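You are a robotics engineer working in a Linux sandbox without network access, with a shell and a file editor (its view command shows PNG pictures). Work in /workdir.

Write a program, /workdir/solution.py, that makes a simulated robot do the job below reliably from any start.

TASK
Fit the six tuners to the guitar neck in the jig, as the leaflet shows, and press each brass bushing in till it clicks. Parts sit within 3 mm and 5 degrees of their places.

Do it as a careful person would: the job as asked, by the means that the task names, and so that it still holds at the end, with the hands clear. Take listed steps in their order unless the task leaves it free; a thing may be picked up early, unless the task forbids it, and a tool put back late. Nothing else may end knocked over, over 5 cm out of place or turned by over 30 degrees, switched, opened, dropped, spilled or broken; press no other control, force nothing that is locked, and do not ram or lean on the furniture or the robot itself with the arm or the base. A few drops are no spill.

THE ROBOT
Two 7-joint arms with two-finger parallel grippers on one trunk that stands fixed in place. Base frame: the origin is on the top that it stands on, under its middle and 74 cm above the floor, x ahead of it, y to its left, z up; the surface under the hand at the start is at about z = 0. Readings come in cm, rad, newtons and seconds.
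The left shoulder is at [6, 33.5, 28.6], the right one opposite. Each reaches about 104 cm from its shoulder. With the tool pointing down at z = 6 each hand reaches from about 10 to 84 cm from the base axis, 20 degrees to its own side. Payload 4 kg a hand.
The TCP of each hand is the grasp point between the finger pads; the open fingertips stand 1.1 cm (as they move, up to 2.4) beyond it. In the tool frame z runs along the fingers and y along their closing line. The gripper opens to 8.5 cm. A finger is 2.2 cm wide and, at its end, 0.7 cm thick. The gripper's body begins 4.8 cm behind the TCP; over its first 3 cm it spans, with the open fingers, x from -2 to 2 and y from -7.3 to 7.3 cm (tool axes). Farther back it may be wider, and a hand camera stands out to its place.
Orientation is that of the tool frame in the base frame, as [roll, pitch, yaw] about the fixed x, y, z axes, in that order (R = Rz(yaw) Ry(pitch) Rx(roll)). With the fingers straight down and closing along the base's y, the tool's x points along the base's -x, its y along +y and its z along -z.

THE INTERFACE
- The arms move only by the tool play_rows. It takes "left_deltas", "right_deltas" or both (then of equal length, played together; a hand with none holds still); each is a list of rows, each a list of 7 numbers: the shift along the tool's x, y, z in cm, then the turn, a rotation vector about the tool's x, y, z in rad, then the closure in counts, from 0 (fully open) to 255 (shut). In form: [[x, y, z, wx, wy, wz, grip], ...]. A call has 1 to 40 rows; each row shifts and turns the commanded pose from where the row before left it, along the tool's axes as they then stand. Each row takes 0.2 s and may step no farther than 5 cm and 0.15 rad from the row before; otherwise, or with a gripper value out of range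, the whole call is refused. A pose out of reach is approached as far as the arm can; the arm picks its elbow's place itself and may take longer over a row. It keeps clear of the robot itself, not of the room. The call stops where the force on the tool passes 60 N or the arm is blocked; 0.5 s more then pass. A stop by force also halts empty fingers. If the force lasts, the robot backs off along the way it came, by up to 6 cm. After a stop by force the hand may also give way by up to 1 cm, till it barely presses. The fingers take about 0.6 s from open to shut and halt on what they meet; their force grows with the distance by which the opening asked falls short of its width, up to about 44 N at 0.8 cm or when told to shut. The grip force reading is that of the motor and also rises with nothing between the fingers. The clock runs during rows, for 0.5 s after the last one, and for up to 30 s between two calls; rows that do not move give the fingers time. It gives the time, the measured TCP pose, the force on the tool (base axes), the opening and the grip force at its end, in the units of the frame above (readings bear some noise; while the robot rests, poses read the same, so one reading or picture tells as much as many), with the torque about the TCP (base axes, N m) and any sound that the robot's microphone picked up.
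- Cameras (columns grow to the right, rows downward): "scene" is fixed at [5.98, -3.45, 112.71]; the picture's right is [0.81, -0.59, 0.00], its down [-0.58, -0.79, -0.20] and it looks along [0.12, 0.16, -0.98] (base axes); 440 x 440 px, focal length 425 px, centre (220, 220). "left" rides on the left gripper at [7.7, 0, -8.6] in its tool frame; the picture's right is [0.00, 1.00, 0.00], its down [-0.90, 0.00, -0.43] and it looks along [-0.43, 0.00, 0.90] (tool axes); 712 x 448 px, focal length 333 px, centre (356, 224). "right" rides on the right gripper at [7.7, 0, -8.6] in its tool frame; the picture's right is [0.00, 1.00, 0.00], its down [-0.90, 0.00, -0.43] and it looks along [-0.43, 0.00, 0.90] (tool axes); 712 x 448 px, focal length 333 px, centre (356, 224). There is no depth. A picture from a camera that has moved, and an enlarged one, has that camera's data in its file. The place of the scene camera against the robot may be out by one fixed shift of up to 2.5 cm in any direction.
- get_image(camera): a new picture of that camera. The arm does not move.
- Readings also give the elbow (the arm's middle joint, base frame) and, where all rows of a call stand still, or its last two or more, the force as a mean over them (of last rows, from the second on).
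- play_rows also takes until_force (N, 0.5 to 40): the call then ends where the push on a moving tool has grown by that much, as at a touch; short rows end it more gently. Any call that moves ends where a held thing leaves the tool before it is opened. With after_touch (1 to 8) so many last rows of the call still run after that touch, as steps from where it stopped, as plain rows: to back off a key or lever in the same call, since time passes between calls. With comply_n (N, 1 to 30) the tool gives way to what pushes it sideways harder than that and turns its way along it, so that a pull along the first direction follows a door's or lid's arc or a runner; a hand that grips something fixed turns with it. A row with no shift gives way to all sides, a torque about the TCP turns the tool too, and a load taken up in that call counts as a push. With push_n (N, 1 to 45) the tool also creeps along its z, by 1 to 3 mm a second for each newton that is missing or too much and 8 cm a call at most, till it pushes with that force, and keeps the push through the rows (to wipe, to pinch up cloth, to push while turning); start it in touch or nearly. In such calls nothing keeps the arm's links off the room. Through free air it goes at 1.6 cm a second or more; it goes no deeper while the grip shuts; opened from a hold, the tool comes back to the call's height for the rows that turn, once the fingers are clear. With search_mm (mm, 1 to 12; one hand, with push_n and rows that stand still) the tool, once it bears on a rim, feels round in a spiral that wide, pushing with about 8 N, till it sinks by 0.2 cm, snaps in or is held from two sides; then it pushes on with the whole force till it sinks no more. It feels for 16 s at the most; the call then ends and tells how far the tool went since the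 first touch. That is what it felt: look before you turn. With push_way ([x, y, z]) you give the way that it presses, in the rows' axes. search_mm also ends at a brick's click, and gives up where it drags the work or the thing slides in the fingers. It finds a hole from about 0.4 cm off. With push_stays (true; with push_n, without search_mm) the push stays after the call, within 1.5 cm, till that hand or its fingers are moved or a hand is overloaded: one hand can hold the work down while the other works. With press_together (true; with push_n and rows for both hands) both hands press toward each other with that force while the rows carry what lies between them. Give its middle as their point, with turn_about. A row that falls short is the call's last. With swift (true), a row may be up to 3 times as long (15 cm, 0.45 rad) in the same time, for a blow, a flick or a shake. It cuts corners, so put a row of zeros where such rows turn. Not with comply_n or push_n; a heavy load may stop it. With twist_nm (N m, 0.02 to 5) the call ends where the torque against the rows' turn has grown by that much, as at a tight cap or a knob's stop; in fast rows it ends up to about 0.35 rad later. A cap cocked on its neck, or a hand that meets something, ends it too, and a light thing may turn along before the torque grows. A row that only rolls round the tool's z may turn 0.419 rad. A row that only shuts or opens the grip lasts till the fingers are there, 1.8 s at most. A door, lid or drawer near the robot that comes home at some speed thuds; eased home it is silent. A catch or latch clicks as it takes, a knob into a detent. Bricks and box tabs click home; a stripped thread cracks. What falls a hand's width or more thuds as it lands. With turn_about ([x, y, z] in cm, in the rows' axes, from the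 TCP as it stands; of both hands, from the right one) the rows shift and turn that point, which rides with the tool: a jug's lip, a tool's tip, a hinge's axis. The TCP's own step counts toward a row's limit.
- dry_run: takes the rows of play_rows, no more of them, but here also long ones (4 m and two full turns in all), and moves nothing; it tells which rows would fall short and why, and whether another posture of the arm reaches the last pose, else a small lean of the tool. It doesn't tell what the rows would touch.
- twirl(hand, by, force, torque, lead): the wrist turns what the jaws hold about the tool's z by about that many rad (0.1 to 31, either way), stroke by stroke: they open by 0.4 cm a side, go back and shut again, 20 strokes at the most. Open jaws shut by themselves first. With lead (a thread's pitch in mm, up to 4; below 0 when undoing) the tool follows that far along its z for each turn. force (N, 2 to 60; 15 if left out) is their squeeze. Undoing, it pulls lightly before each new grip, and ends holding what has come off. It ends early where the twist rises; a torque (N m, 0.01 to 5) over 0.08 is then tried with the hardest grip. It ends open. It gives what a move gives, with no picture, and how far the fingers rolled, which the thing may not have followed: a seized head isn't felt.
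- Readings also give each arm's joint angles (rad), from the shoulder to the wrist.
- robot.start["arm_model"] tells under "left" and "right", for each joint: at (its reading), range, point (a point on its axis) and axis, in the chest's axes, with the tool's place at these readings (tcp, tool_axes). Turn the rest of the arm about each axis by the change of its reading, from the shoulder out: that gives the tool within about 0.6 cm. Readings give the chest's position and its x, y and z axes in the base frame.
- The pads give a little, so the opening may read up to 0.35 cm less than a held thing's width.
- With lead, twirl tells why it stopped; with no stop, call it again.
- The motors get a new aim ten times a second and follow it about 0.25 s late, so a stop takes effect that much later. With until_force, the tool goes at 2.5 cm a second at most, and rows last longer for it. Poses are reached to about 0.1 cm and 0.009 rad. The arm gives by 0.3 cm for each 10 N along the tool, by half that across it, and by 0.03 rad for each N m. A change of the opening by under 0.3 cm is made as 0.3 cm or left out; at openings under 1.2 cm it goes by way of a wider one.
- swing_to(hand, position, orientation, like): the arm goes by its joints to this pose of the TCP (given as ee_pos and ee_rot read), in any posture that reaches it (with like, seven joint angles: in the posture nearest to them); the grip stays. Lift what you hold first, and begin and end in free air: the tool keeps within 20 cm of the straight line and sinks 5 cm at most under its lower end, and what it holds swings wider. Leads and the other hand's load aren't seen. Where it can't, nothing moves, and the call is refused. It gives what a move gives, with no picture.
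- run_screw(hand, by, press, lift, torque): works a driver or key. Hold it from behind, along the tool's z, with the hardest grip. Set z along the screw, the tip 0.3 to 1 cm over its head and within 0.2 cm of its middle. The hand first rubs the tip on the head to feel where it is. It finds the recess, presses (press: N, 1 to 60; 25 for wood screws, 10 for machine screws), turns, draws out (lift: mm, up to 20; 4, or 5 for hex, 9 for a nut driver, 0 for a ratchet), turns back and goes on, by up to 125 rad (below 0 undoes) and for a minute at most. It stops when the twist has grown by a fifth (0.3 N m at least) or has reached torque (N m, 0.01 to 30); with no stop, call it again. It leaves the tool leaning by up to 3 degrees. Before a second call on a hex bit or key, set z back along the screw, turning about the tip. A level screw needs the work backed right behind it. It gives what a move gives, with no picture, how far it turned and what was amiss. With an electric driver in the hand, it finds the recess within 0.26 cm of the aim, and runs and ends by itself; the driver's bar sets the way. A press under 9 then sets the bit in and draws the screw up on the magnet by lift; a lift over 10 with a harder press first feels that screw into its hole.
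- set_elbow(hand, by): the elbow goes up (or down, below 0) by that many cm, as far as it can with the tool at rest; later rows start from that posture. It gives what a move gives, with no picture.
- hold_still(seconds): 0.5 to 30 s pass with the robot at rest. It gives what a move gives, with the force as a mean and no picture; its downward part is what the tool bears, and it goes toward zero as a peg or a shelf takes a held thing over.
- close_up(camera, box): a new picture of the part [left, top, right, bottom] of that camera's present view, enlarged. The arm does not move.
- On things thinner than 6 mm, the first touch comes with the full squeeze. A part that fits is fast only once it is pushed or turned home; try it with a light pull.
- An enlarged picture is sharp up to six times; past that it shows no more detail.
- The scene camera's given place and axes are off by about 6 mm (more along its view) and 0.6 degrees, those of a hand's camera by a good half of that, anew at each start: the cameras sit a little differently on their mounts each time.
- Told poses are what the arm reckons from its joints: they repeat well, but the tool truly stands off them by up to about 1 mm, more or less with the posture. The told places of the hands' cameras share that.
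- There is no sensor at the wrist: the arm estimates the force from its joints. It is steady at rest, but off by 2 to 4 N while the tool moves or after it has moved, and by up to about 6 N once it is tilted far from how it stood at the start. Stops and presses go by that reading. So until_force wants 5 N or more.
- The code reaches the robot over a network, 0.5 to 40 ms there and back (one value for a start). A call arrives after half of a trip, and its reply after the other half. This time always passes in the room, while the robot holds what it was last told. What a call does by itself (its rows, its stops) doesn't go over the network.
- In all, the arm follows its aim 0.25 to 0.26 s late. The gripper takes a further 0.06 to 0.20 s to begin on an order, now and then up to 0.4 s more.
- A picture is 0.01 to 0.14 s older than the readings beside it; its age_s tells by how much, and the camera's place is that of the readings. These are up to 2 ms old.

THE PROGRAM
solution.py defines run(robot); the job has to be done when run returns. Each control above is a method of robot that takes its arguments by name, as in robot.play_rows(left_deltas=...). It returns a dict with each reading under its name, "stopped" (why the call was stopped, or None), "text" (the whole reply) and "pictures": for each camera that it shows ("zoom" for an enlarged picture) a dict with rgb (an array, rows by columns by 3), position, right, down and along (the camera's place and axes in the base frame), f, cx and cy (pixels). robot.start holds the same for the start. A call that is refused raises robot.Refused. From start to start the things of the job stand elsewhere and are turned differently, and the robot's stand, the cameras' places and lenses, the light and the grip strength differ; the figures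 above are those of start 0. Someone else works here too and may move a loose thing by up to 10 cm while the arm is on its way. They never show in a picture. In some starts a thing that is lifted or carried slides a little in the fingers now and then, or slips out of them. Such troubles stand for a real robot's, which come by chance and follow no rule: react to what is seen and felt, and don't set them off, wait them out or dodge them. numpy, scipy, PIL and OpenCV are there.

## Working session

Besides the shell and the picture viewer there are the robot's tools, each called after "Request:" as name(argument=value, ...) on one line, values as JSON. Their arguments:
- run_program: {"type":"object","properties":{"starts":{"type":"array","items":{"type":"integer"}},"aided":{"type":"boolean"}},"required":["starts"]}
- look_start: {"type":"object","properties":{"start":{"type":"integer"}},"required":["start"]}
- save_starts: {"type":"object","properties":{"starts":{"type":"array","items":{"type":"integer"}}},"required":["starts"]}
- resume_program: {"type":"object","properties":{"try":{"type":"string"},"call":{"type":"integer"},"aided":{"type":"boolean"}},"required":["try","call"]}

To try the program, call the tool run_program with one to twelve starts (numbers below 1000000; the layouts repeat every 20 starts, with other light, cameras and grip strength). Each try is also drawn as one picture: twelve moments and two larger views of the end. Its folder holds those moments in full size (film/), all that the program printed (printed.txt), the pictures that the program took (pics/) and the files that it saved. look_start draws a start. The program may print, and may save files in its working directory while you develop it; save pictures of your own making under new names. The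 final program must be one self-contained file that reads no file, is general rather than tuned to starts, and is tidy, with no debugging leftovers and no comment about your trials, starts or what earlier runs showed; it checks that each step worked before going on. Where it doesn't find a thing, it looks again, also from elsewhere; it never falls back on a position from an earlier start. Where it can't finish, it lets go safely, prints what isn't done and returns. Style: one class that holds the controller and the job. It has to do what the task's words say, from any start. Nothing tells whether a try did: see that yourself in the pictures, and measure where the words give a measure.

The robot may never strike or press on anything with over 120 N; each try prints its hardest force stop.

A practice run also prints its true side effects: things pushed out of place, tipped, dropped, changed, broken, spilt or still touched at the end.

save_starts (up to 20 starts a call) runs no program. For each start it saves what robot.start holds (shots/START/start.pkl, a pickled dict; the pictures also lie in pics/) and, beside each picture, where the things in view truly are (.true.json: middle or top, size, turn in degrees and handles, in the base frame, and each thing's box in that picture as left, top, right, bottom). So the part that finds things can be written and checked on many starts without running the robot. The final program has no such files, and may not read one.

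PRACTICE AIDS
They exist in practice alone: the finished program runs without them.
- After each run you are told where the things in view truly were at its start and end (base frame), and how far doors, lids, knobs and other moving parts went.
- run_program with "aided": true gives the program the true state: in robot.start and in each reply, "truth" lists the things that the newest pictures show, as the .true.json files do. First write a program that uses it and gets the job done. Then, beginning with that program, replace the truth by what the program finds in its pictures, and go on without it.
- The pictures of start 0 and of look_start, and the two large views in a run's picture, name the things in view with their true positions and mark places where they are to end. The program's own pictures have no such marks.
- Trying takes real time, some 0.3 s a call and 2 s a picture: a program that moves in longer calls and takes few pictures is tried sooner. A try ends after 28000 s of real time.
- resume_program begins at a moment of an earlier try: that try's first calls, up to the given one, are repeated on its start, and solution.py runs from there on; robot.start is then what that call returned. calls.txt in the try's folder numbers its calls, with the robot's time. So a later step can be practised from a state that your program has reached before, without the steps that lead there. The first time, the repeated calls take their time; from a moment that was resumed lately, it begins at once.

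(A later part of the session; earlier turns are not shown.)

```bash
cd /workdir; ls; ls dev dev/parts; cat dev/build.sh; cat solution.py; cat dev/parts/10_head.py
```

```text
dev
pics
runs
shots
solution.py
start0
tab.py
dev:
__pycache__
base.py
build.sh
fitnest.py
kin.py
main.py
off.py
parts
sheet.py
t1.py
vis.py

dev/parts:
10_head.py
20_shapes.py
30_vision.py
35_class.py
40_motion.py
50_look.py
#!/bin/bash
cd /workdir; cat dev/parts/*.py > dev/main.py
import sys
sys.path.insert(0,'/workdir/dev')
from main import *
import pickle,time
def run(robot):
    t0=time.time()
    j=TunerFitter(robot)
    j.find_jig()
    B=j.bench()
    j.furniture=[block(B,(20,-150,0),(60,150,27)),block(B,(40,-150,0),(60,150,200)),block(np.eye(4),(-200,-200,0),(200,200,6))]
    for hand,ys in (('left',35),('right',-5)):
        j.calibrate(hand); B=j.bench()
        for k,(x,y,sl) in enumerate(((-12,ys,0),(20,ys,.5))):
            try:
                v=j.look_from(hand,carry(B,(x,y,0)),52,sl,(0,np.pi,.3,-.3) if sl==0 else (0,.3,-.3))
                pickle.dump((dict(rgb=v.rgb.astype(np.uint8),told=v.told,f=v.f,centre=v.centre),j.mount[hand],j.tool(hand),j.jig,j.reading['left_joint angles'],j.reading['right_joint angles']),open(f'sv_{hand}{k}.pk','wb'))
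                print('view',hand,k,j.posture(hand))
            except Setback as e: print('view',hand,k,e)
    print('real',time.time()-t0,'sim',j.reading['t'])
"""Fit six tuners to a guitar neck in its jig and press the six bushings home.

Lengths are in cm, angles in rad, poses are 4 x 4 matrices in the base frame.
The jig and the neck share one frame: its origin lies under the middle pair of
posts, x runs toward the tip of the head and z is up.  A tuner's origin is under
its post, with the knob toward -x; a bushing's is at the end of its barrel.
"""
from types import SimpleNamespace as Record

import cv2
import numpy as np
from scipy.ndimage import gaussian_filter1d
from scipy.optimize import least_squares
from scipy.spatial import ConvexHull
from scipy.spatial.transform import Rotation

HANDS = ("left", "right")
OTHER = {"left": "right", "right": "left"}
UP = np.array([0.0, 0.0, 1.0])
FULL_OPENING = 8.52
CAMERA_IN_TOOL = np.array([7.7, 0.0, -8.6])
CAMERA_PITCH = 0.4445

POSTS = ((-4.0, 2.22), (0.0, 2.02), (4.0, 1.82))
NEST_FLOOR, NEST_TOP = 2.2, 2.7
TUNER_BODY, TUNER_HEIGHT = 1.0, 3.8
NECK_SEAT = NEST_FLOOR + TUNER_BODY
HEAD_TOP, BOARD_TOP = 1.4, 2.6
NUT, HEEL, SCALE_LENGTH = -10.5, -57.6, 64.8
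BARREL, BUSHING_HEIGHT = 0.7, 1.1
STRIP_SIZE = (27.0, 3.6, 0.8)
SHELF_SIZE = (37.8, 19.5, 16.8)
LEAFLET_WIDTH, LEAFLET_LENGTH, LEAFLET_LEAN = 42.0, 30.5, 0.52


class Setback(Exception):
    """A step did not work out; the caller may look again and retry."""


# ---------------------------------------------------------------- geometry

def shift(x=0.0, y=0.0, z=0.0):
    pose = np.eye(4)
    pose[:3, 3] = x, y, z
    return pose


def spin(x=0.0, y=0.0, z=0.0):
    pose = np.eye(4)
    pose[:3, :3] = Rotation.from_rotvec([x, y, z]).as_matrix()
    return pose


def inverse(pose):
    return np.linalg.inv(pose)


def carry(pose, points):
    return np.asarray(points, float) @ pose[:3, :3].T + pose[:3, 3]


def unit(vectors):
    return vectors / np.maximum(np.linalg.norm(vectors, axis=-1, keepdims=True), 1e-9)


def heading(pose):
    return np.arctan2(pose[1, 0], pose[0, 0])


def tilt(pose):
    return np.arccos(np.clip(pose[2, 2], -1, 1))


def wrap(angle):
    return (angle + np.pi) % (2 * np.pi) - np.pi


def turn_between(first, second):
    """Rotation vector from the first pose to the second, in the first one's axes."""
    return Rotation.from_matrix(first[:3, :3].T @ second[:3, :3]).as_rotvec()


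def distance(first, second):
    return np.linalg.norm(first[:3, 3] - second[:3, 3])


def pointing_down(yaw, lean=0.0):
    """Tool orientation; at yaw 0 the camera is on the -x side, and a lean raises it."""
    return spin(z=yaw) @ spin(y=np.pi + lean)


def camera_over(target, reach, yaw, slant=0.0):
    """Tool pose whose camera looks at the target from that far, slanted off the vertical."""
    return (shift(*target) @ pointing_down(yaw, -slant) @ shift(z=-reach)
            @ spin(y=CAMERA_PITCH) @ shift(*-CAMERA_IN_TOOL))


def fingertip(opening):
    """How far the fingertips stand beyond the TCP."""
    return 2.41 - 5.7 + np.sqrt(5.7 ** 2 - (opening / 2 - 0.61) ** 2)


def block(pose, low, high, radius=0.0):
    """An obstacle: a box between two corners in the given frame, grown by a radius."""
    low, high = np.array(low, float), np.array(high, float)
    return pose @ shift(*(low + high) / 2), (high - low) / 2, radius


def capsule(first, second, radius):
    along = np.array(second, float) - first
    pose = shift(*first) @ spin(z=np.arctan2(along[1], along[0])) @ spin(y=np.arccos(unit(along)[2]))
    return block(pose, (0, 0, 0), (0, 0, np.linalg.norm(along)), radius)


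def gaps(points, radii, blocks):
    """Distance from each ball to the nearest of the blocks."""
    flat = points.reshape(-1, 3)
    nearest = np.full(len(flat), 99.0)
    for pose, half, radius in blocks:
        out = np.abs((flat - pose[:3, 3]) @ pose[:3, :3]) - half
        away = np.sqrt((np.maximum(out, 0) ** 2).sum(1)) + np.minimum(out.max(1), 0)
        nearest = np.minimum(nearest, away - radius)
    return nearest.reshape(points.shape[:-1]) - radii


def hand_balls(opening):
    """The hand as balls (x, y, z, radius) in the tool frame, margins included."""
    tip, half = fingertip(opening), opening / 2
    balls = [(0, 0, -z, 4.6) for z in (12, 15, 18, 21)] + [(0, 0, -z, 5.2) for z in (25, 28)]
    balls += [(-4.2, 0, -9.3, 2.2), (-4.2, 0, -11, 2.2), (8.1, 0, -9.9, 2.5), (5.3, 0, -11.6, 1.6)]
    balls += [(5.8, y, -15.1, 2.7) for y in (-3, 0, 3)]
    for side in (-1, 1):
        balls += [(x, side * (half + 0.35), tip - 0.35, 0.36) for x in (-0.75, 0, 0.75)]
        balls += [(x, side * (half + 0.65), tip - z, 0.75) for x in (-0.5, 0.5) for z in (1.25, 2.2, 3.2)]
        lower = np.array([0, side * (half + 2.3), tip - 5.2, 1.7])
        upper = np.array([0, side * (5.3 + 0.08 * opening), -6.7 - 0.2 * opening, 1.7])
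        balls += [(0, side * (half + 0.9), tip - 4.8, 1.7), lower, (lower + upper) / 2, upper]
        balls += [(0, side * 1.8, -7.3, 2.7)]
    return np.array(balls, float)


# -------------------------------------------------------------- kinematics

def read_arm(start, hand):
    model = start["arm_model"][hand]
    chest = shift(*start["chest position"])
    chest[:3, :3] = np.array(start["chest axes"]).T
    tool = shift(*model["tcp"])
    tool[:3, :3] = Rotation.from_matrix(np.array(model["tool_axes"]).T).as_matrix()
    arm = Record(at=np.array(model["at"]), limits=np.array(model["range"]), tool=chest @ tool,
                 points=carry(chest, model["point"]), axes=unit(np.array(model["axis"]) @ chest[:3, :3].T))
    arm.upright, arm.joints, arm.signs = (item[0] for item in forward(arm, np.zeros((1, 7))))
    return arm


def forward(arm, postures):
    """Tool poses, joint places and joint axes for rows of joint angles."""
    pose = np.tile(np.eye(4), (len(postures), 1, 1))
    points, axes = [], []
    for angles, point, axis in zip((postures - arm.at).T, arm.points, arm.axes):
        points.append(pose[:, :3, :3] @ point + pose[:, :3, 3])
        axes.append(pose[:, :3, :3] @ axis)
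        step = np.tile(np.eye(4), (len(postures), 1, 1))
        step[:, :3, :3] = Rotation.from_rotvec(angles[:, None] * axis).as_matrix()
        step[:, :3, 3] = point - step[:, :3, :3] @ point
        pose = pose @ step
    return pose @ arm.tool, np.stack(points, 1), np.stack(axes, 1)


def follow(arm, postures, goal, rounds=4):
    """Change the postures as little as possible to bring the tool to the goal; keep those that get there."""
    for _ in range(rounds):
        poses, points, axes = forward(arm, postures)
        jacobian = np.concatenate([np.cross(axes, poses[:, None, :3, 3] - points) / 100, axes], 2)
        turn = Rotation.from_matrix(goal[:3, :3] @ poses[:, :3, :3].transpose(0, 2, 1)).as_rotvec()
        error = np.concatenate([(goal[:3, 3] - poses[:, :3, 3]) / 100, turn], 1)[..., None]
        gram = jacobian.transpose(0, 2, 1) @ jacobian + 2e-5 * np.eye(6)
        postures = postures + (jacobian @ np.linalg.solve(gram, error))[..., 0]
    miss = np.linalg.norm(forward(arm, postures)[0][:, :3, 3] - goal[:3, 3], axis=1)
    inside = (postures > arm.limits[:, 0] + 0.04) & (postures < arm.limits[:, 1] - 0.04)
    return postures, inside.all(1) & (miss < 0.1)


def postures_for(arm, goal):
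    """Joint angles that reach the goal, over a range of elbow places."""
    shoulder = arm.joints[1]
    upper, fore, hand = np.diff([*arm.joints[1::2, 2], arm.upright[2, 3]])
    line = carry(goal, (0, 0, -hand)) - shoulder
    span = np.linalg.norm(line)
    if not 20 < span < upper + fore - 1:
        return np.zeros((0, 7))
    line /= span
    bend = np.arccos((span ** 2 - upper ** 2 - fore ** 2) / (2 * upper * fore))
    rise = np.arccos((upper ** 2 + span ** 2 - fore ** 2) / (2 * upper * span))
    above = unit(UP - line[2] * line)
    swivel = np.radians([1, -12, 12, -25, 25, -40, 40, -55, 55])[:, None]
    out = np.cos(swivel) * above + np.sin(swivel) * np.cross(line, above)
    along, hinge = np.cos(rise) * line + np.sin(rise) * out, np.cross(out, line)
    elbow = Rotation.from_matrix(np.stack([np.cross(hinge, along), hinge, along], 2))
    wrist = (elbow * Rotation.from_euler("y", bend)).inv() * Rotation.from_matrix((goal @ arm.upright.T)[:3, :3])
    seeds = np.column_stack([ball_angles(elbow), np.full(len(swivel), bend), ball_angles(wrist)])
    for first in (0, 4):
        flipped = seeds.copy()
        flipped[:, first:first + 3] = flipped[:, first:first + 3] * (1, -1, 1) + (np.pi, 0, np.pi)
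        seeds = np.vstack([seeds, flipped])
    seeds[:, ::2] *= np.sign(arm.signs[::2, 2])
    seeds = wrap(seeds)
    seeds = seeds[(np.abs(seeds[:, 2]) < 1.7) & (np.abs(seeds[:, 4]) < 2.0)]
    if not len(seeds):
        return seeds
    postures, good = follow(arm, seeds, goal)
    return postures[good]


def ball_angles(rotations):
    """Angles about z, y and z that make up the rotations."""
    m = rotations.as_matrix()
    return np.column_stack([np.arctan2(m[:, 1, 2], m[:, 0, 2]), np.arccos(np.clip(m[:, 2, 2], -1, 1)),
                            np.arctan2(m[:, 2, 1], -m[:, 2, 0])])


def strain(postures):
    """How awkward postures are: twisted, near a joint's end or near a singularity."""
    q = np.abs(postures)
    return (q[..., 2] ** 2 + 0.5 * q[..., 4] ** 2 + 0.5 * (postures[..., 5] < 0)
            + 4 * np.maximum(0, q[..., 6] - 2.6) + 5 * np.maximum(0, q[..., 3] - 2.35)
            + 4 * np.maximum(0, 0.3 - q[..., 5]) + 3 * np.maximum(0, 0.6 - q[..., 3])
            + 3 * np.maximum(0, q[..., 5] - 1.8))
```

```bash
cd /workdir; cat dev/parts/20_shapes.py; cat dev/parts/30_vision.py
```

```text
# ------------------------------------------------------------------ shapes

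def edge_rows(first, second, one_face, other_face, sharp, step):
    """Points along an edge: place, direction, its two faces' normals, sharpness and length."""
    length = np.linalg.norm(second - first)
    count = int(length / step) + 1
    places = first + np.outer((np.arange(count) + 0.5) / count, second - first)
    rest = np.r_[(second - first) / length, one_face, other_face, sharp, length / count]
    return np.hstack([places, np.tile(rest, (count, 1))])


def solid(corners, step=0.15, creases=False):
    """Edges and bounding planes of a convex body."""
    hull = ConvexHull(corners)
    rows = []
    for face, (vertices, neighbours) in enumerate(zip(hull.simplices, hull.neighbors)):
        for k, other in enumerate(neighbours):
            normals = hull.equations[[face, other], :3]
            if face < other and normals[0] @ normals[1] < 0.9999:
                sharp = creases and normals[0] @ normals[1] < 0.8
                rows.append(edge_rows(*hull.points[np.delete(vertices, k)], *normals, sharp, step))
    return np.vstack(rows), np.unique(hull.equations.round(5), axis=0)


def contour(points, z, step=0.15, face=1, sharp=True):
    """Edges along a level line; the material lies to its left, under (or, face -1, over) it."""
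    points = np.column_stack([points, np.full(len(points), z)])
    return np.vstack([edge_rows(a, b, face * UP, unit(np.cross(b - a, UP)), sharp, step)
                      for a, b in zip(points, points[1:])]), None


def circle(radius, x=0.0, y=0.0, sides=24):
    angles = np.linspace(0, 2 * np.pi, sides + 1)
    return np.column_stack([x + radius * np.cos(angles), y + radius * np.sin(angles)])


def lathe(*rings):
    return np.vstack([np.column_stack([circle(radius)[1:], np.full(24, z)]) for radius, z in rings])


def slab(half_outline, bottom, top, bevel):
    """Corners of a bevelled plate that is symmetric about its x axis."""
    outline = np.vstack([half_outline, np.array(half_outline) * (1, -1)])
    middle = (outline.min(0) + outline.max(0)) / 2
    inner = middle + (outline - middle) * (1 - 2 * bevel / np.ptp(outline, axis=0))
    levels = ((inner, bottom), (outline, bottom + bevel), (outline, top - bevel), (inner, top))
    return np.vstack([np.column_stack([ring, np.full(len(ring), z)]) for ring, z in levels])


def box_corners(low, high):
    return np.array([np.where(pick, high, low) for pick in np.ndindex(2, 2, 2)], float)


def make_shape(pieces, red=False):
    edges = np.vstack([rows for rows, _ in pieces])
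    owner = np.concatenate([np.full(len(rows), k) for k, (rows, _) in enumerate(pieces)])
    return Record(edges=edges, owner=owner, red=red, solids=[planes for _, planes in pieces],
                  centre=(edges[:, :3].min(0) + edges[:, :3].max(0)) / 2)


def post_pieces(bottom):
    return [solid(lathe((0.3, bottom), (0.3, 3.0))), solid(lathe((0.3, 3.5), (0.3, 3.62), (0.2, TUNER_HEIGHT)), creases=True)]


def tuner_shape():
    body = [(-1.31, 0.82), (-1.28, 0.89), (-1.2, 0.92), (0.35, 0.92), (0.58, 0.87), (0.77, 0.75), (0.89, 0.57), (0.94, 0.33)]
    knob = [(-2.5, 0.6), (-2.57, 0.7), (-3.4, 0.9), (-3.6, 0.91), (-3.85, 0.8), (-4.03, 0.57), (-4.11, 0.25)]
    shaft = carry(shift(z=0.5) @ spin(y=np.pi / 2), lathe((0.3, -2.6), (0.3, -1.2)))
    return make_shape([solid(slab(body, 0, TUNER_BODY, 0.05)), solid(slab(knob, 0.18, 0.82, 0.08)), solid(shaft),
                       solid(lathe((0.46, 0.9), (0.46, 1.4), (0.3, 1.6))), *post_pieces(1.5)])


def bushing_shape():
    return make_shape([solid(lathe((0.41, 0), (0.47, 0.08), (0.47, BARREL + 0.1))),
                       solid(lathe((0.75, BARREL), (0.75, 1.02), (0.6, 1.08), (0.33, BUSHING_HEIGHT))),
                       contour(circle(0.32)[::-1], BUSHING_HEIGHT + 0.01), contour(circle(0.32)[::-1], -0.01, face=-1)])


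def nest_shape():
    lines = [[(6.5, -3.9), (6.5, 3.9)], [(-6.5, 3.9), (-6.5, -3.9)]]
    half = [[(b, 4.2), (a, 4.2)] for a, b in ((-6.2, -4.7), (-3.3, -0.7), (0.7, 3.3), (4.7, 6.2))]
    for x, y in POSTS:
        half += [[(x + 1.01, y + 0.9), (x + 1.01, y - 0.5)], [(x + 0.6, y - 1.01), (x - 0.6, y - 1.01)],
                 [(x - 1.01, y - 0.5), (x - 1.01, y + 0.9)]]
    lines += half + [np.array(line)[::-1] * (1, -1) for line in half]
    return make_shape([contour(line, z, 0.2, face, False) for line in lines
                       for z, face in ((NEST_TOP, 1), (NEST_FLOOR, -1))], red=True)


def head_pieces():
    rim = [(-8.8, -2.45), (-7.7, -3.0), (-6.7, -3.7), (6.5, -3.08), (8.15, 0.8), (7.0, 3.05), (-6.7, 3.7), (-7.7, 3.0), (-8.8, 2.45)]
    return [contour(rim, HEAD_TOP, 0.3)] + [contour(circle(0.5, x, side * y)[::-1], HEAD_TOP)
                                            for x, y in POSTS for side in (-1, 1)]


def neck_half_width(x):
    return np.interp(x, (HEEL, NUT), (2.8, 2.15))


def inlay_dots():
    frets = NUT - SCALE_LENGTH * (1 - 2 ** (-np.arange(22) / 12))
    places = [(3, 0), (5, 0), (7, 0), (9, 0), (12, -1), (12, 1), (15, 0), (17, 0), (19, 0)]
    return np.array([((frets[k - 1] + frets[k]) / 2, y, BOARD_TOP) for k, y in places])


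def neck_shape():
    board = [(x, side * neck_half_width(x)) for x, side in ((NUT, 1), (HEEL, 1), (HEEL, -1), (NUT, -1))]
    return make_shape(head_pieces() + [contour(board, BOARD_TOP, 0.6)]
                      + [contour(circle(0.3, x, y, 12), BOARD_TOP) for x, y, _ in DOTS])


def placed_blocks(pose, boxes):
    return [block(pose, low, high) for low, high in boxes]


DOTS = inlay_dots()
NEST_CORNERS = np.array([(x, y, NEST_TOP) for x in (-6.5, 6.5) for y in (-4.2, 4.2)])
NEST_SHAPE, HEAD_SHAPE, POST_SHAPE = nest_shape(), make_shape(head_pieces()), make_shape(post_pieces(2.4))
JIG_BLOCKS = [((-57.6, -4.7, 0), (7.5, 4.7, 1.2)), ((-6.5, -4.2, 0), (6.5, 4.2, NEST_TOP)),
              ((-56.1, -4, 0), (-51.1, 4, NECK_SEAT)), ((-54, -3.7, 0), (-53.2, 3.7, 4.7))]
STRIP_BLOCKS = [((-13.5, -1.8, 0), (13.5, 1.8, 0.8))] + [((x - 0.25, -0.25, 0), (x + 0.25, 0.25, 1.5))
                                                         for x in np.linspace(-11.25, 11.25, 6)]
TUNER = Record(
    name="tuner", shape=tuner_shape(),
    blocks=[((-4.1, -0.92, 0), (0.95, 0.92, TUNER_BODY)), ((-0.3, -0.3, 0), (0.3, 0.3, TUNER_HEIGHT))],
    balls=np.array([(x, y, 0.5, 0.55) for x in (-3.6, -2.4, -0.9, 0.5) for y in (-0.45, 0.45)] + [(0, 0, 3.3, 0.5)]))
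BUSHING = Record(
    name="bushing", shape=bushing_shape(), blocks=[((-0.7, -0.7, 0), (0.7, 0.7, BUSHING_HEIGHT))],
    balls=np.array([(0, 0, 0.7, 0.75)]))
NECK = Record(
    name="neck", shape=neck_shape(),
    blocks=[((-9, -3.7, 0), (8.1, 3.7, HEAD_TOP)), ((-33, -2.45, 0), (-9, 2.45, 2.8)), ((HEEL, -2.8, 0), (-33, 2.8, 2.8))],
    balls=np.array([(x, y, 1.4, 1.6) for x in np.linspace(HEEL + 1.3, 6.8, 22)
                    for y in ((-1.5, 1.5) if x < NUT else (-2.4, 0, 2.4))]))


# ------------------------------------------------------------------ vision

def aim(view, mount):
    """Set the view's camera pose from the told one and the correction of its mount."""
    view.pose = view.told @ shift(*mount[:3]) @ spin(*mount[3:])
    view.eye = view.pose[:3, 3]
    return view


def make_view(picture, mount, tool, opening):
    told = shift(*picture["position"])
    told[:3, :3] = Rotation.from_matrix(np.column_stack([picture[k] for k in ("right", "down", "along")])).as_matrix()
    rgb = picture["rgb"].astype(np.float32)
    tip, half = fingertip(opening), opening / 2
    fingers = [((-1.25, half - 0.05, tip - 4), (1.25, half + 0.9, tip + 0.15)),
               ((-1.25, half - 0.05, tip - 4), (1.25, half + 1.5, tip - 0.4)),
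               ((-2.1, half - 0.6, tip - 8), (2.1, half + 3.8, tip - 3.3))]
    covers = [ConvexHull(carry(tool, box_corners(*corners) * (1, side, 1))).equations[:, :]
              for corners in fingers for side in (-1, 1)]
    return aim(Record(rgb=rgb, tone=np.log(rgb + 20), told=told, f=picture["f"], covers=covers,
                      centre=np.array([picture["cx"], picture["cy"]]) - 0.5, size=np.array(rgb.shape[1::-1])), mount)


def project(view, points):
    local = (np.asarray(points, float) - view.eye) @ view.pose[:3, :3]
    return view.centre + view.f * local[..., :2] / np.maximum(local[..., 2:], 0.1)


def ground(view, pixels, z):
    """Where the rays through the pixels meet the level z."""
    pixels = np.asarray(pixels, float)
    rays = np.concatenate([(pixels - view.centre) / view.f, np.ones_like(pixels[..., :1])], -1) @ view.pose[:3, :3].T
    return view.eye + rays * (z - view.eye[2]) / np.minimum(rays[..., 2:], -1e-3)


def screened(points, eye, planes):
    """Whether a convex body lies between the points and the eye."""
    start = points @ planes[:, :3].T + planes[:, 3] + 0.01
    slope = (eye - points) @ planes[:, :3].T
    share = -start / np.where(np.abs(slope) < 1e-9, 1e-9, slope)
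    return np.where(slope < 0, share, 0).max(1).clip(0) < np.where(slope >= 0, share, 1).min(1).clip(None, 1)


def in_sight(view, points, border=3):
    pixels = project(view, points)
    seen = ((pixels > border) & (pixels < view.size - 1 - border)).all(1)
    for planes in view.covers:
        seen[seen] = ~screened(points[seen], view.eye, planes)
    return seen


def covered_by(view, *things):
    """The view, knowing that things (shape, pose) hide what is behind them."""
    more = [planes @ inverse(pose) for shape, pose in things for planes in shape.solids if planes is not None]
    return Record(**{**vars(view), "covers": view.covers + more})


def visible_edges(view, shape, pose):
    """The shape's edges that show in the view: places, pixels, outward normals there, and lengths."""
    eye = carry(inverse(pose), view.eye)
    toward = eye - shape.edges[:, :3]
    one, other = ((toward * shape.edges[:, k:k + 3]).sum(1) > 0 for k in (6, 9))
    keep = np.where(shape.edges[:, 12] > 0, one, one != other)
    edges, owner = shape.edges[keep], shape.owner[keep]
    keep = np.ones(len(edges), bool)
    for k, planes in enumerate(shape.solids):
        if planes is not None:
            keep &= (owner == k) | ~screened(edges[:, :3], eye, planes)
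    keep[keep] = in_sight(view, carry(pose, edges[keep, :3]))
    edges = edges[keep]
    points = carry(pose, edges[:, :3])
    pixels = project(view, points)
    along = project(view, carry(pose, edges[:, :3] + 0.01 * edges[:, 3:6])) - pixels
    outward = project(view, carry(pose, edges[:, :3] + 0.01 * (edges[:, 6:9] + edges[:, 9:12]))) - pixels
    normals = unit(along[:, ::-1] * (1, -1))
    normals *= np.where((normals * outward).sum(1) < 0, -1, 1)[:, None]
    scale = view.f / ((points - view.eye) @ view.pose[:3, 2])
    lengths = edges[:, 13] * np.linalg.norm(along, axis=1) / (0.01 * scale)
    return Record(points=points, pixels=pixels, normals=normals, scale=scale, lengths=lengths)


def sample(image, pixels):
    pixels = np.asarray(pixels, np.float32)
    return cv2.remap(image, pixels[..., 0], pixels[..., 1], cv2.INTER_LINEAR, borderMode=cv2.BORDER_REPLICATE)


def redness(rgb):
    return (rgb[..., 0] - rgb[..., 1]) / (rgb[..., 0] + rgb[..., 1] + 10)


def edge_offsets(view, edges, reach, red):
    """For each model edge, the offsets (cm) and strengths (0 to 1) of the clearest picture edges near it."""
    scale = np.median(edges.scale)
    blur = max(0.8, min(0.1 * reach, 0.03) * scale)
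    steps = np.arange(-int(reach * scale + 3 * blur + 2), int(reach * scale + 3 * blur + 3))
    pixels = edges.pixels[:, None] + steps[:, None] * edges.normals[:, None]
    along = edges.normals[:, None, ::-1] * (1, -1) * max(1.0, 0.022 * scale)
    profile = np.mean([sample(view.rgb if red else view.tone, pixels + k * along) for k in range(-2, 3)], axis=0)
    if red:
        slope = np.maximum(-gaussian_filter1d(redness(profile), blur, axis=1, order=1), 0) * blur
    else:
        slope = np.linalg.norm(gaussian_filter1d(profile, blur, axis=1, order=1), axis=2) * blur
    before, here, after = slope[:, :-2], slope[:, 1:-1], slope[:, 2:]
    peaks = np.where((here >= before) & (here > after), here, 0)
    offsets = steps[1:-1] + 0.5 * (before - after) / np.minimum(before - 2 * here + after, -1e-9)
    order = np.argsort(-peaks, axis=1)[:, :4]
    peaks = np.take_along_axis(peaks, order, 1)
    strength = peaks ** 2 / (peaks ** 2 + 0.04 ** 2) * (peaks / np.maximum(peaks[:, :1], 1e-9)) ** 0.5
    return np.take_along_axis(offsets, order, 1) / edges.scale[:, None], strength


def fit(views, shape, pose, slack, reach=0.3, origin=None):
    """Refine a pose till the shape's edges lie on the pictures'.

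    slack says how far it may be from the origin pose: sideways, up, in tilt and in turn.
    Returns the pose and the share of its visible edges that the pictures bear out.
    """
    origin = pose if origin is None else origin
    stiffness = np.diag(np.array(slack, float)[[0, 0, 1, 2, 2, 3]] ** -2.0)
    for stage in (reach, reach, reach / 2, max(reach / 4, 0.1), 0.08, 0.08):
        centre = carry(pose, shape.centre)
        gathered = []
        for view in views:
            edges = visible_edges(view, shape, pose)
            if len(edges.points) >= 8:
                local = (edges.points - view.eye) @ view.pose[:3, :3]
                push = np.column_stack([edges.normals, -(edges.normals * local[:, :2]).sum(1) / local[:, 2]])
                push = push @ view.pose[:3, :3].T
                gathered.append((np.hstack([push, np.cross(edges.points - centre, push)]), edges.lengths,
                                 np.maximum(0.018, 0.6 / edges.scale), *edge_offsets(view, edges, stage, shape.red)))
        if not gathered:
            return pose, 0.0
        rows, lengths, grain, offsets, strength = (np.concatenate(item) for item in zip(*gathered))
        moved = np.r_[centre - carry(origin, shape.centre), origin[:3, :3] @ turn_between(origin, pose)]
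        change = np.zeros(6)
        for share in (0.6, 0.45, 0.35, 0.25):
            spread = np.maximum(share * stage, grain)[:, None]
            pull = strength * np.exp(-0.5 * ((offsets - (rows @ change)[:, None]) / spread) ** 2)
            wanted = (pull * offsets).sum(1) / np.maximum(pull.sum(1), 1e-9)
            weight = pull.sum(1) / (pull.sum(1) + 0.15) * lengths / (0.3 * spread[:, 0] ** 2)
            change = np.linalg.solve(rows.T @ (rows * weight[:, None]) + stiffness,
                                     rows.T @ (weight * wanted) - stiffness @ moved)
        pose = shift(*centre + change[:3]) @ spin(*change[3:]) @ shift(*-centre) @ pose
    support = (strength * np.exp(-0.5 * ((offsets - (rows @ change)[:, None]) / (1.5 * grain[:, None])) ** 2)).max(1)
    return pose, float(support @ lengths / lengths.sum())


def edge_maps(view, shrink):
    """Edge strength in eight directions, in a reduced picture."""
    tone = cv2.GaussianBlur(cv2.resize(view.tone, None, fx=shrink, fy=shrink, interpolation=cv2.INTER_AREA), (0, 0), 0.7)
    dx, dy = (cv2.Sobel(tone, cv2.CV_32F, *order, scale=0.125) for order in ((1, 0), (0, 1)))
    size = np.sqrt((dx ** 2 + dy ** 2).sum(2)) + 1e-6
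    maps = []
    for angle in np.arange(8) * np.pi / 8:
        share = np.linalg.norm(dx * np.cos(angle) + dy * np.sin(angle), axis=2) / size
        strength = (size ** 2 / (size ** 2 + 0.05 ** 2) * share ** 8).astype(np.float32)
        maps.append(cv2.GaussianBlur(strength, (0, 0), 0.8))
    return np.array(maps)


def search(view, shape, poses, radius, keep=3):
    """Slide each of the poses about, level, within the radius; return those that match the picture best."""
    centre = carry(poses[0], shape.centre)
    scale = view.f / np.linalg.norm(centre - view.eye)
    shrink = min(1.0, 14 / scale)
    maps = edge_maps(view, shrink)
    steps = np.arange(-int(radius * scale * shrink) - 1, int(radius * scale * shrink) + 2)
    maps = np.pad(maps, ((0, 0), (steps[-1] + 1,) * 2, (steps[-1] + 1,) * 2))
    found = []
    for pose in poses:
        edges = visible_edges(view, shape, pose)
        if len(edges.points) < 8:
            continue
        cells = np.round((edges.pixels + 0.5) * shrink - 0.5).astype(int) + 1
        bins = np.round(np.arctan2(edges.normals[:, 1], edges.normals[:, 0]) * 8 / np.pi).astype(int) % 8
        total = sum(length * maps[k, y:y + len(steps), x:x + len(steps)]
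                    for length, k, (x, y) in zip(edges.lengths, bins, cells)) / (edges.lengths.sum() + 1)
        y, x = np.unravel_index(total.argmax(), total.shape)
        centre = carry(pose, shape.centre)
        place = ground(view, project(view, centre) + steps[[x, y]] / shrink, centre[2])
        found.append((total.max(), shift(*place - centre) @ pose))
    return [pose for _, pose in sorted(found, key=lambda item: -item[0])[:keep]]


def locate(view, shape, poses, radius, slack, keep=3):
    """Search, then refine; return the best pose and its support."""
    fits = [fit([view], shape, pose, slack, 0.2) for pose in search(view, shape, poses, radius, keep)]
    return max(fits, key=lambda item: item[1], default=(poses[0], 0.0))


def blobs(mask, least=1):
    """Pixel lists of the mask's connected patches."""
    count, labels, stats, _ = cv2.connectedComponentsWithStats(mask.astype(np.uint8))
    return [np.argwhere(labels[y:y + h, x:x + w] == k)[:, ::-1] + (x, y)
            for k, (x, y, w, h, area) in enumerate(stats) if k and area >= least]


def rectangle(points):
    """Pose, length and width of the smallest rectangle around points on a level."""
    centre, sides, angle = cv2.minAreaRect(points[:, :2].astype(np.float32))
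    return shift(*centre) @ spin(z=np.radians(angle + 90 * (sides[1] > sides[0]))), max(sides), min(sides)


def nest_guesses(view):
    """Poses of the red patches that have the nest's size."""
    for patch in blobs(redness(cv2.GaussianBlur(view.rgb, (0, 0), 1)) > 0.36, 400):
        pose, length, width = rectangle(ground(view, patch, NEST_TOP))
        if abs(length - 13) < 1.2 and abs(width - 8.4) < 1.2:
            yield pose
```

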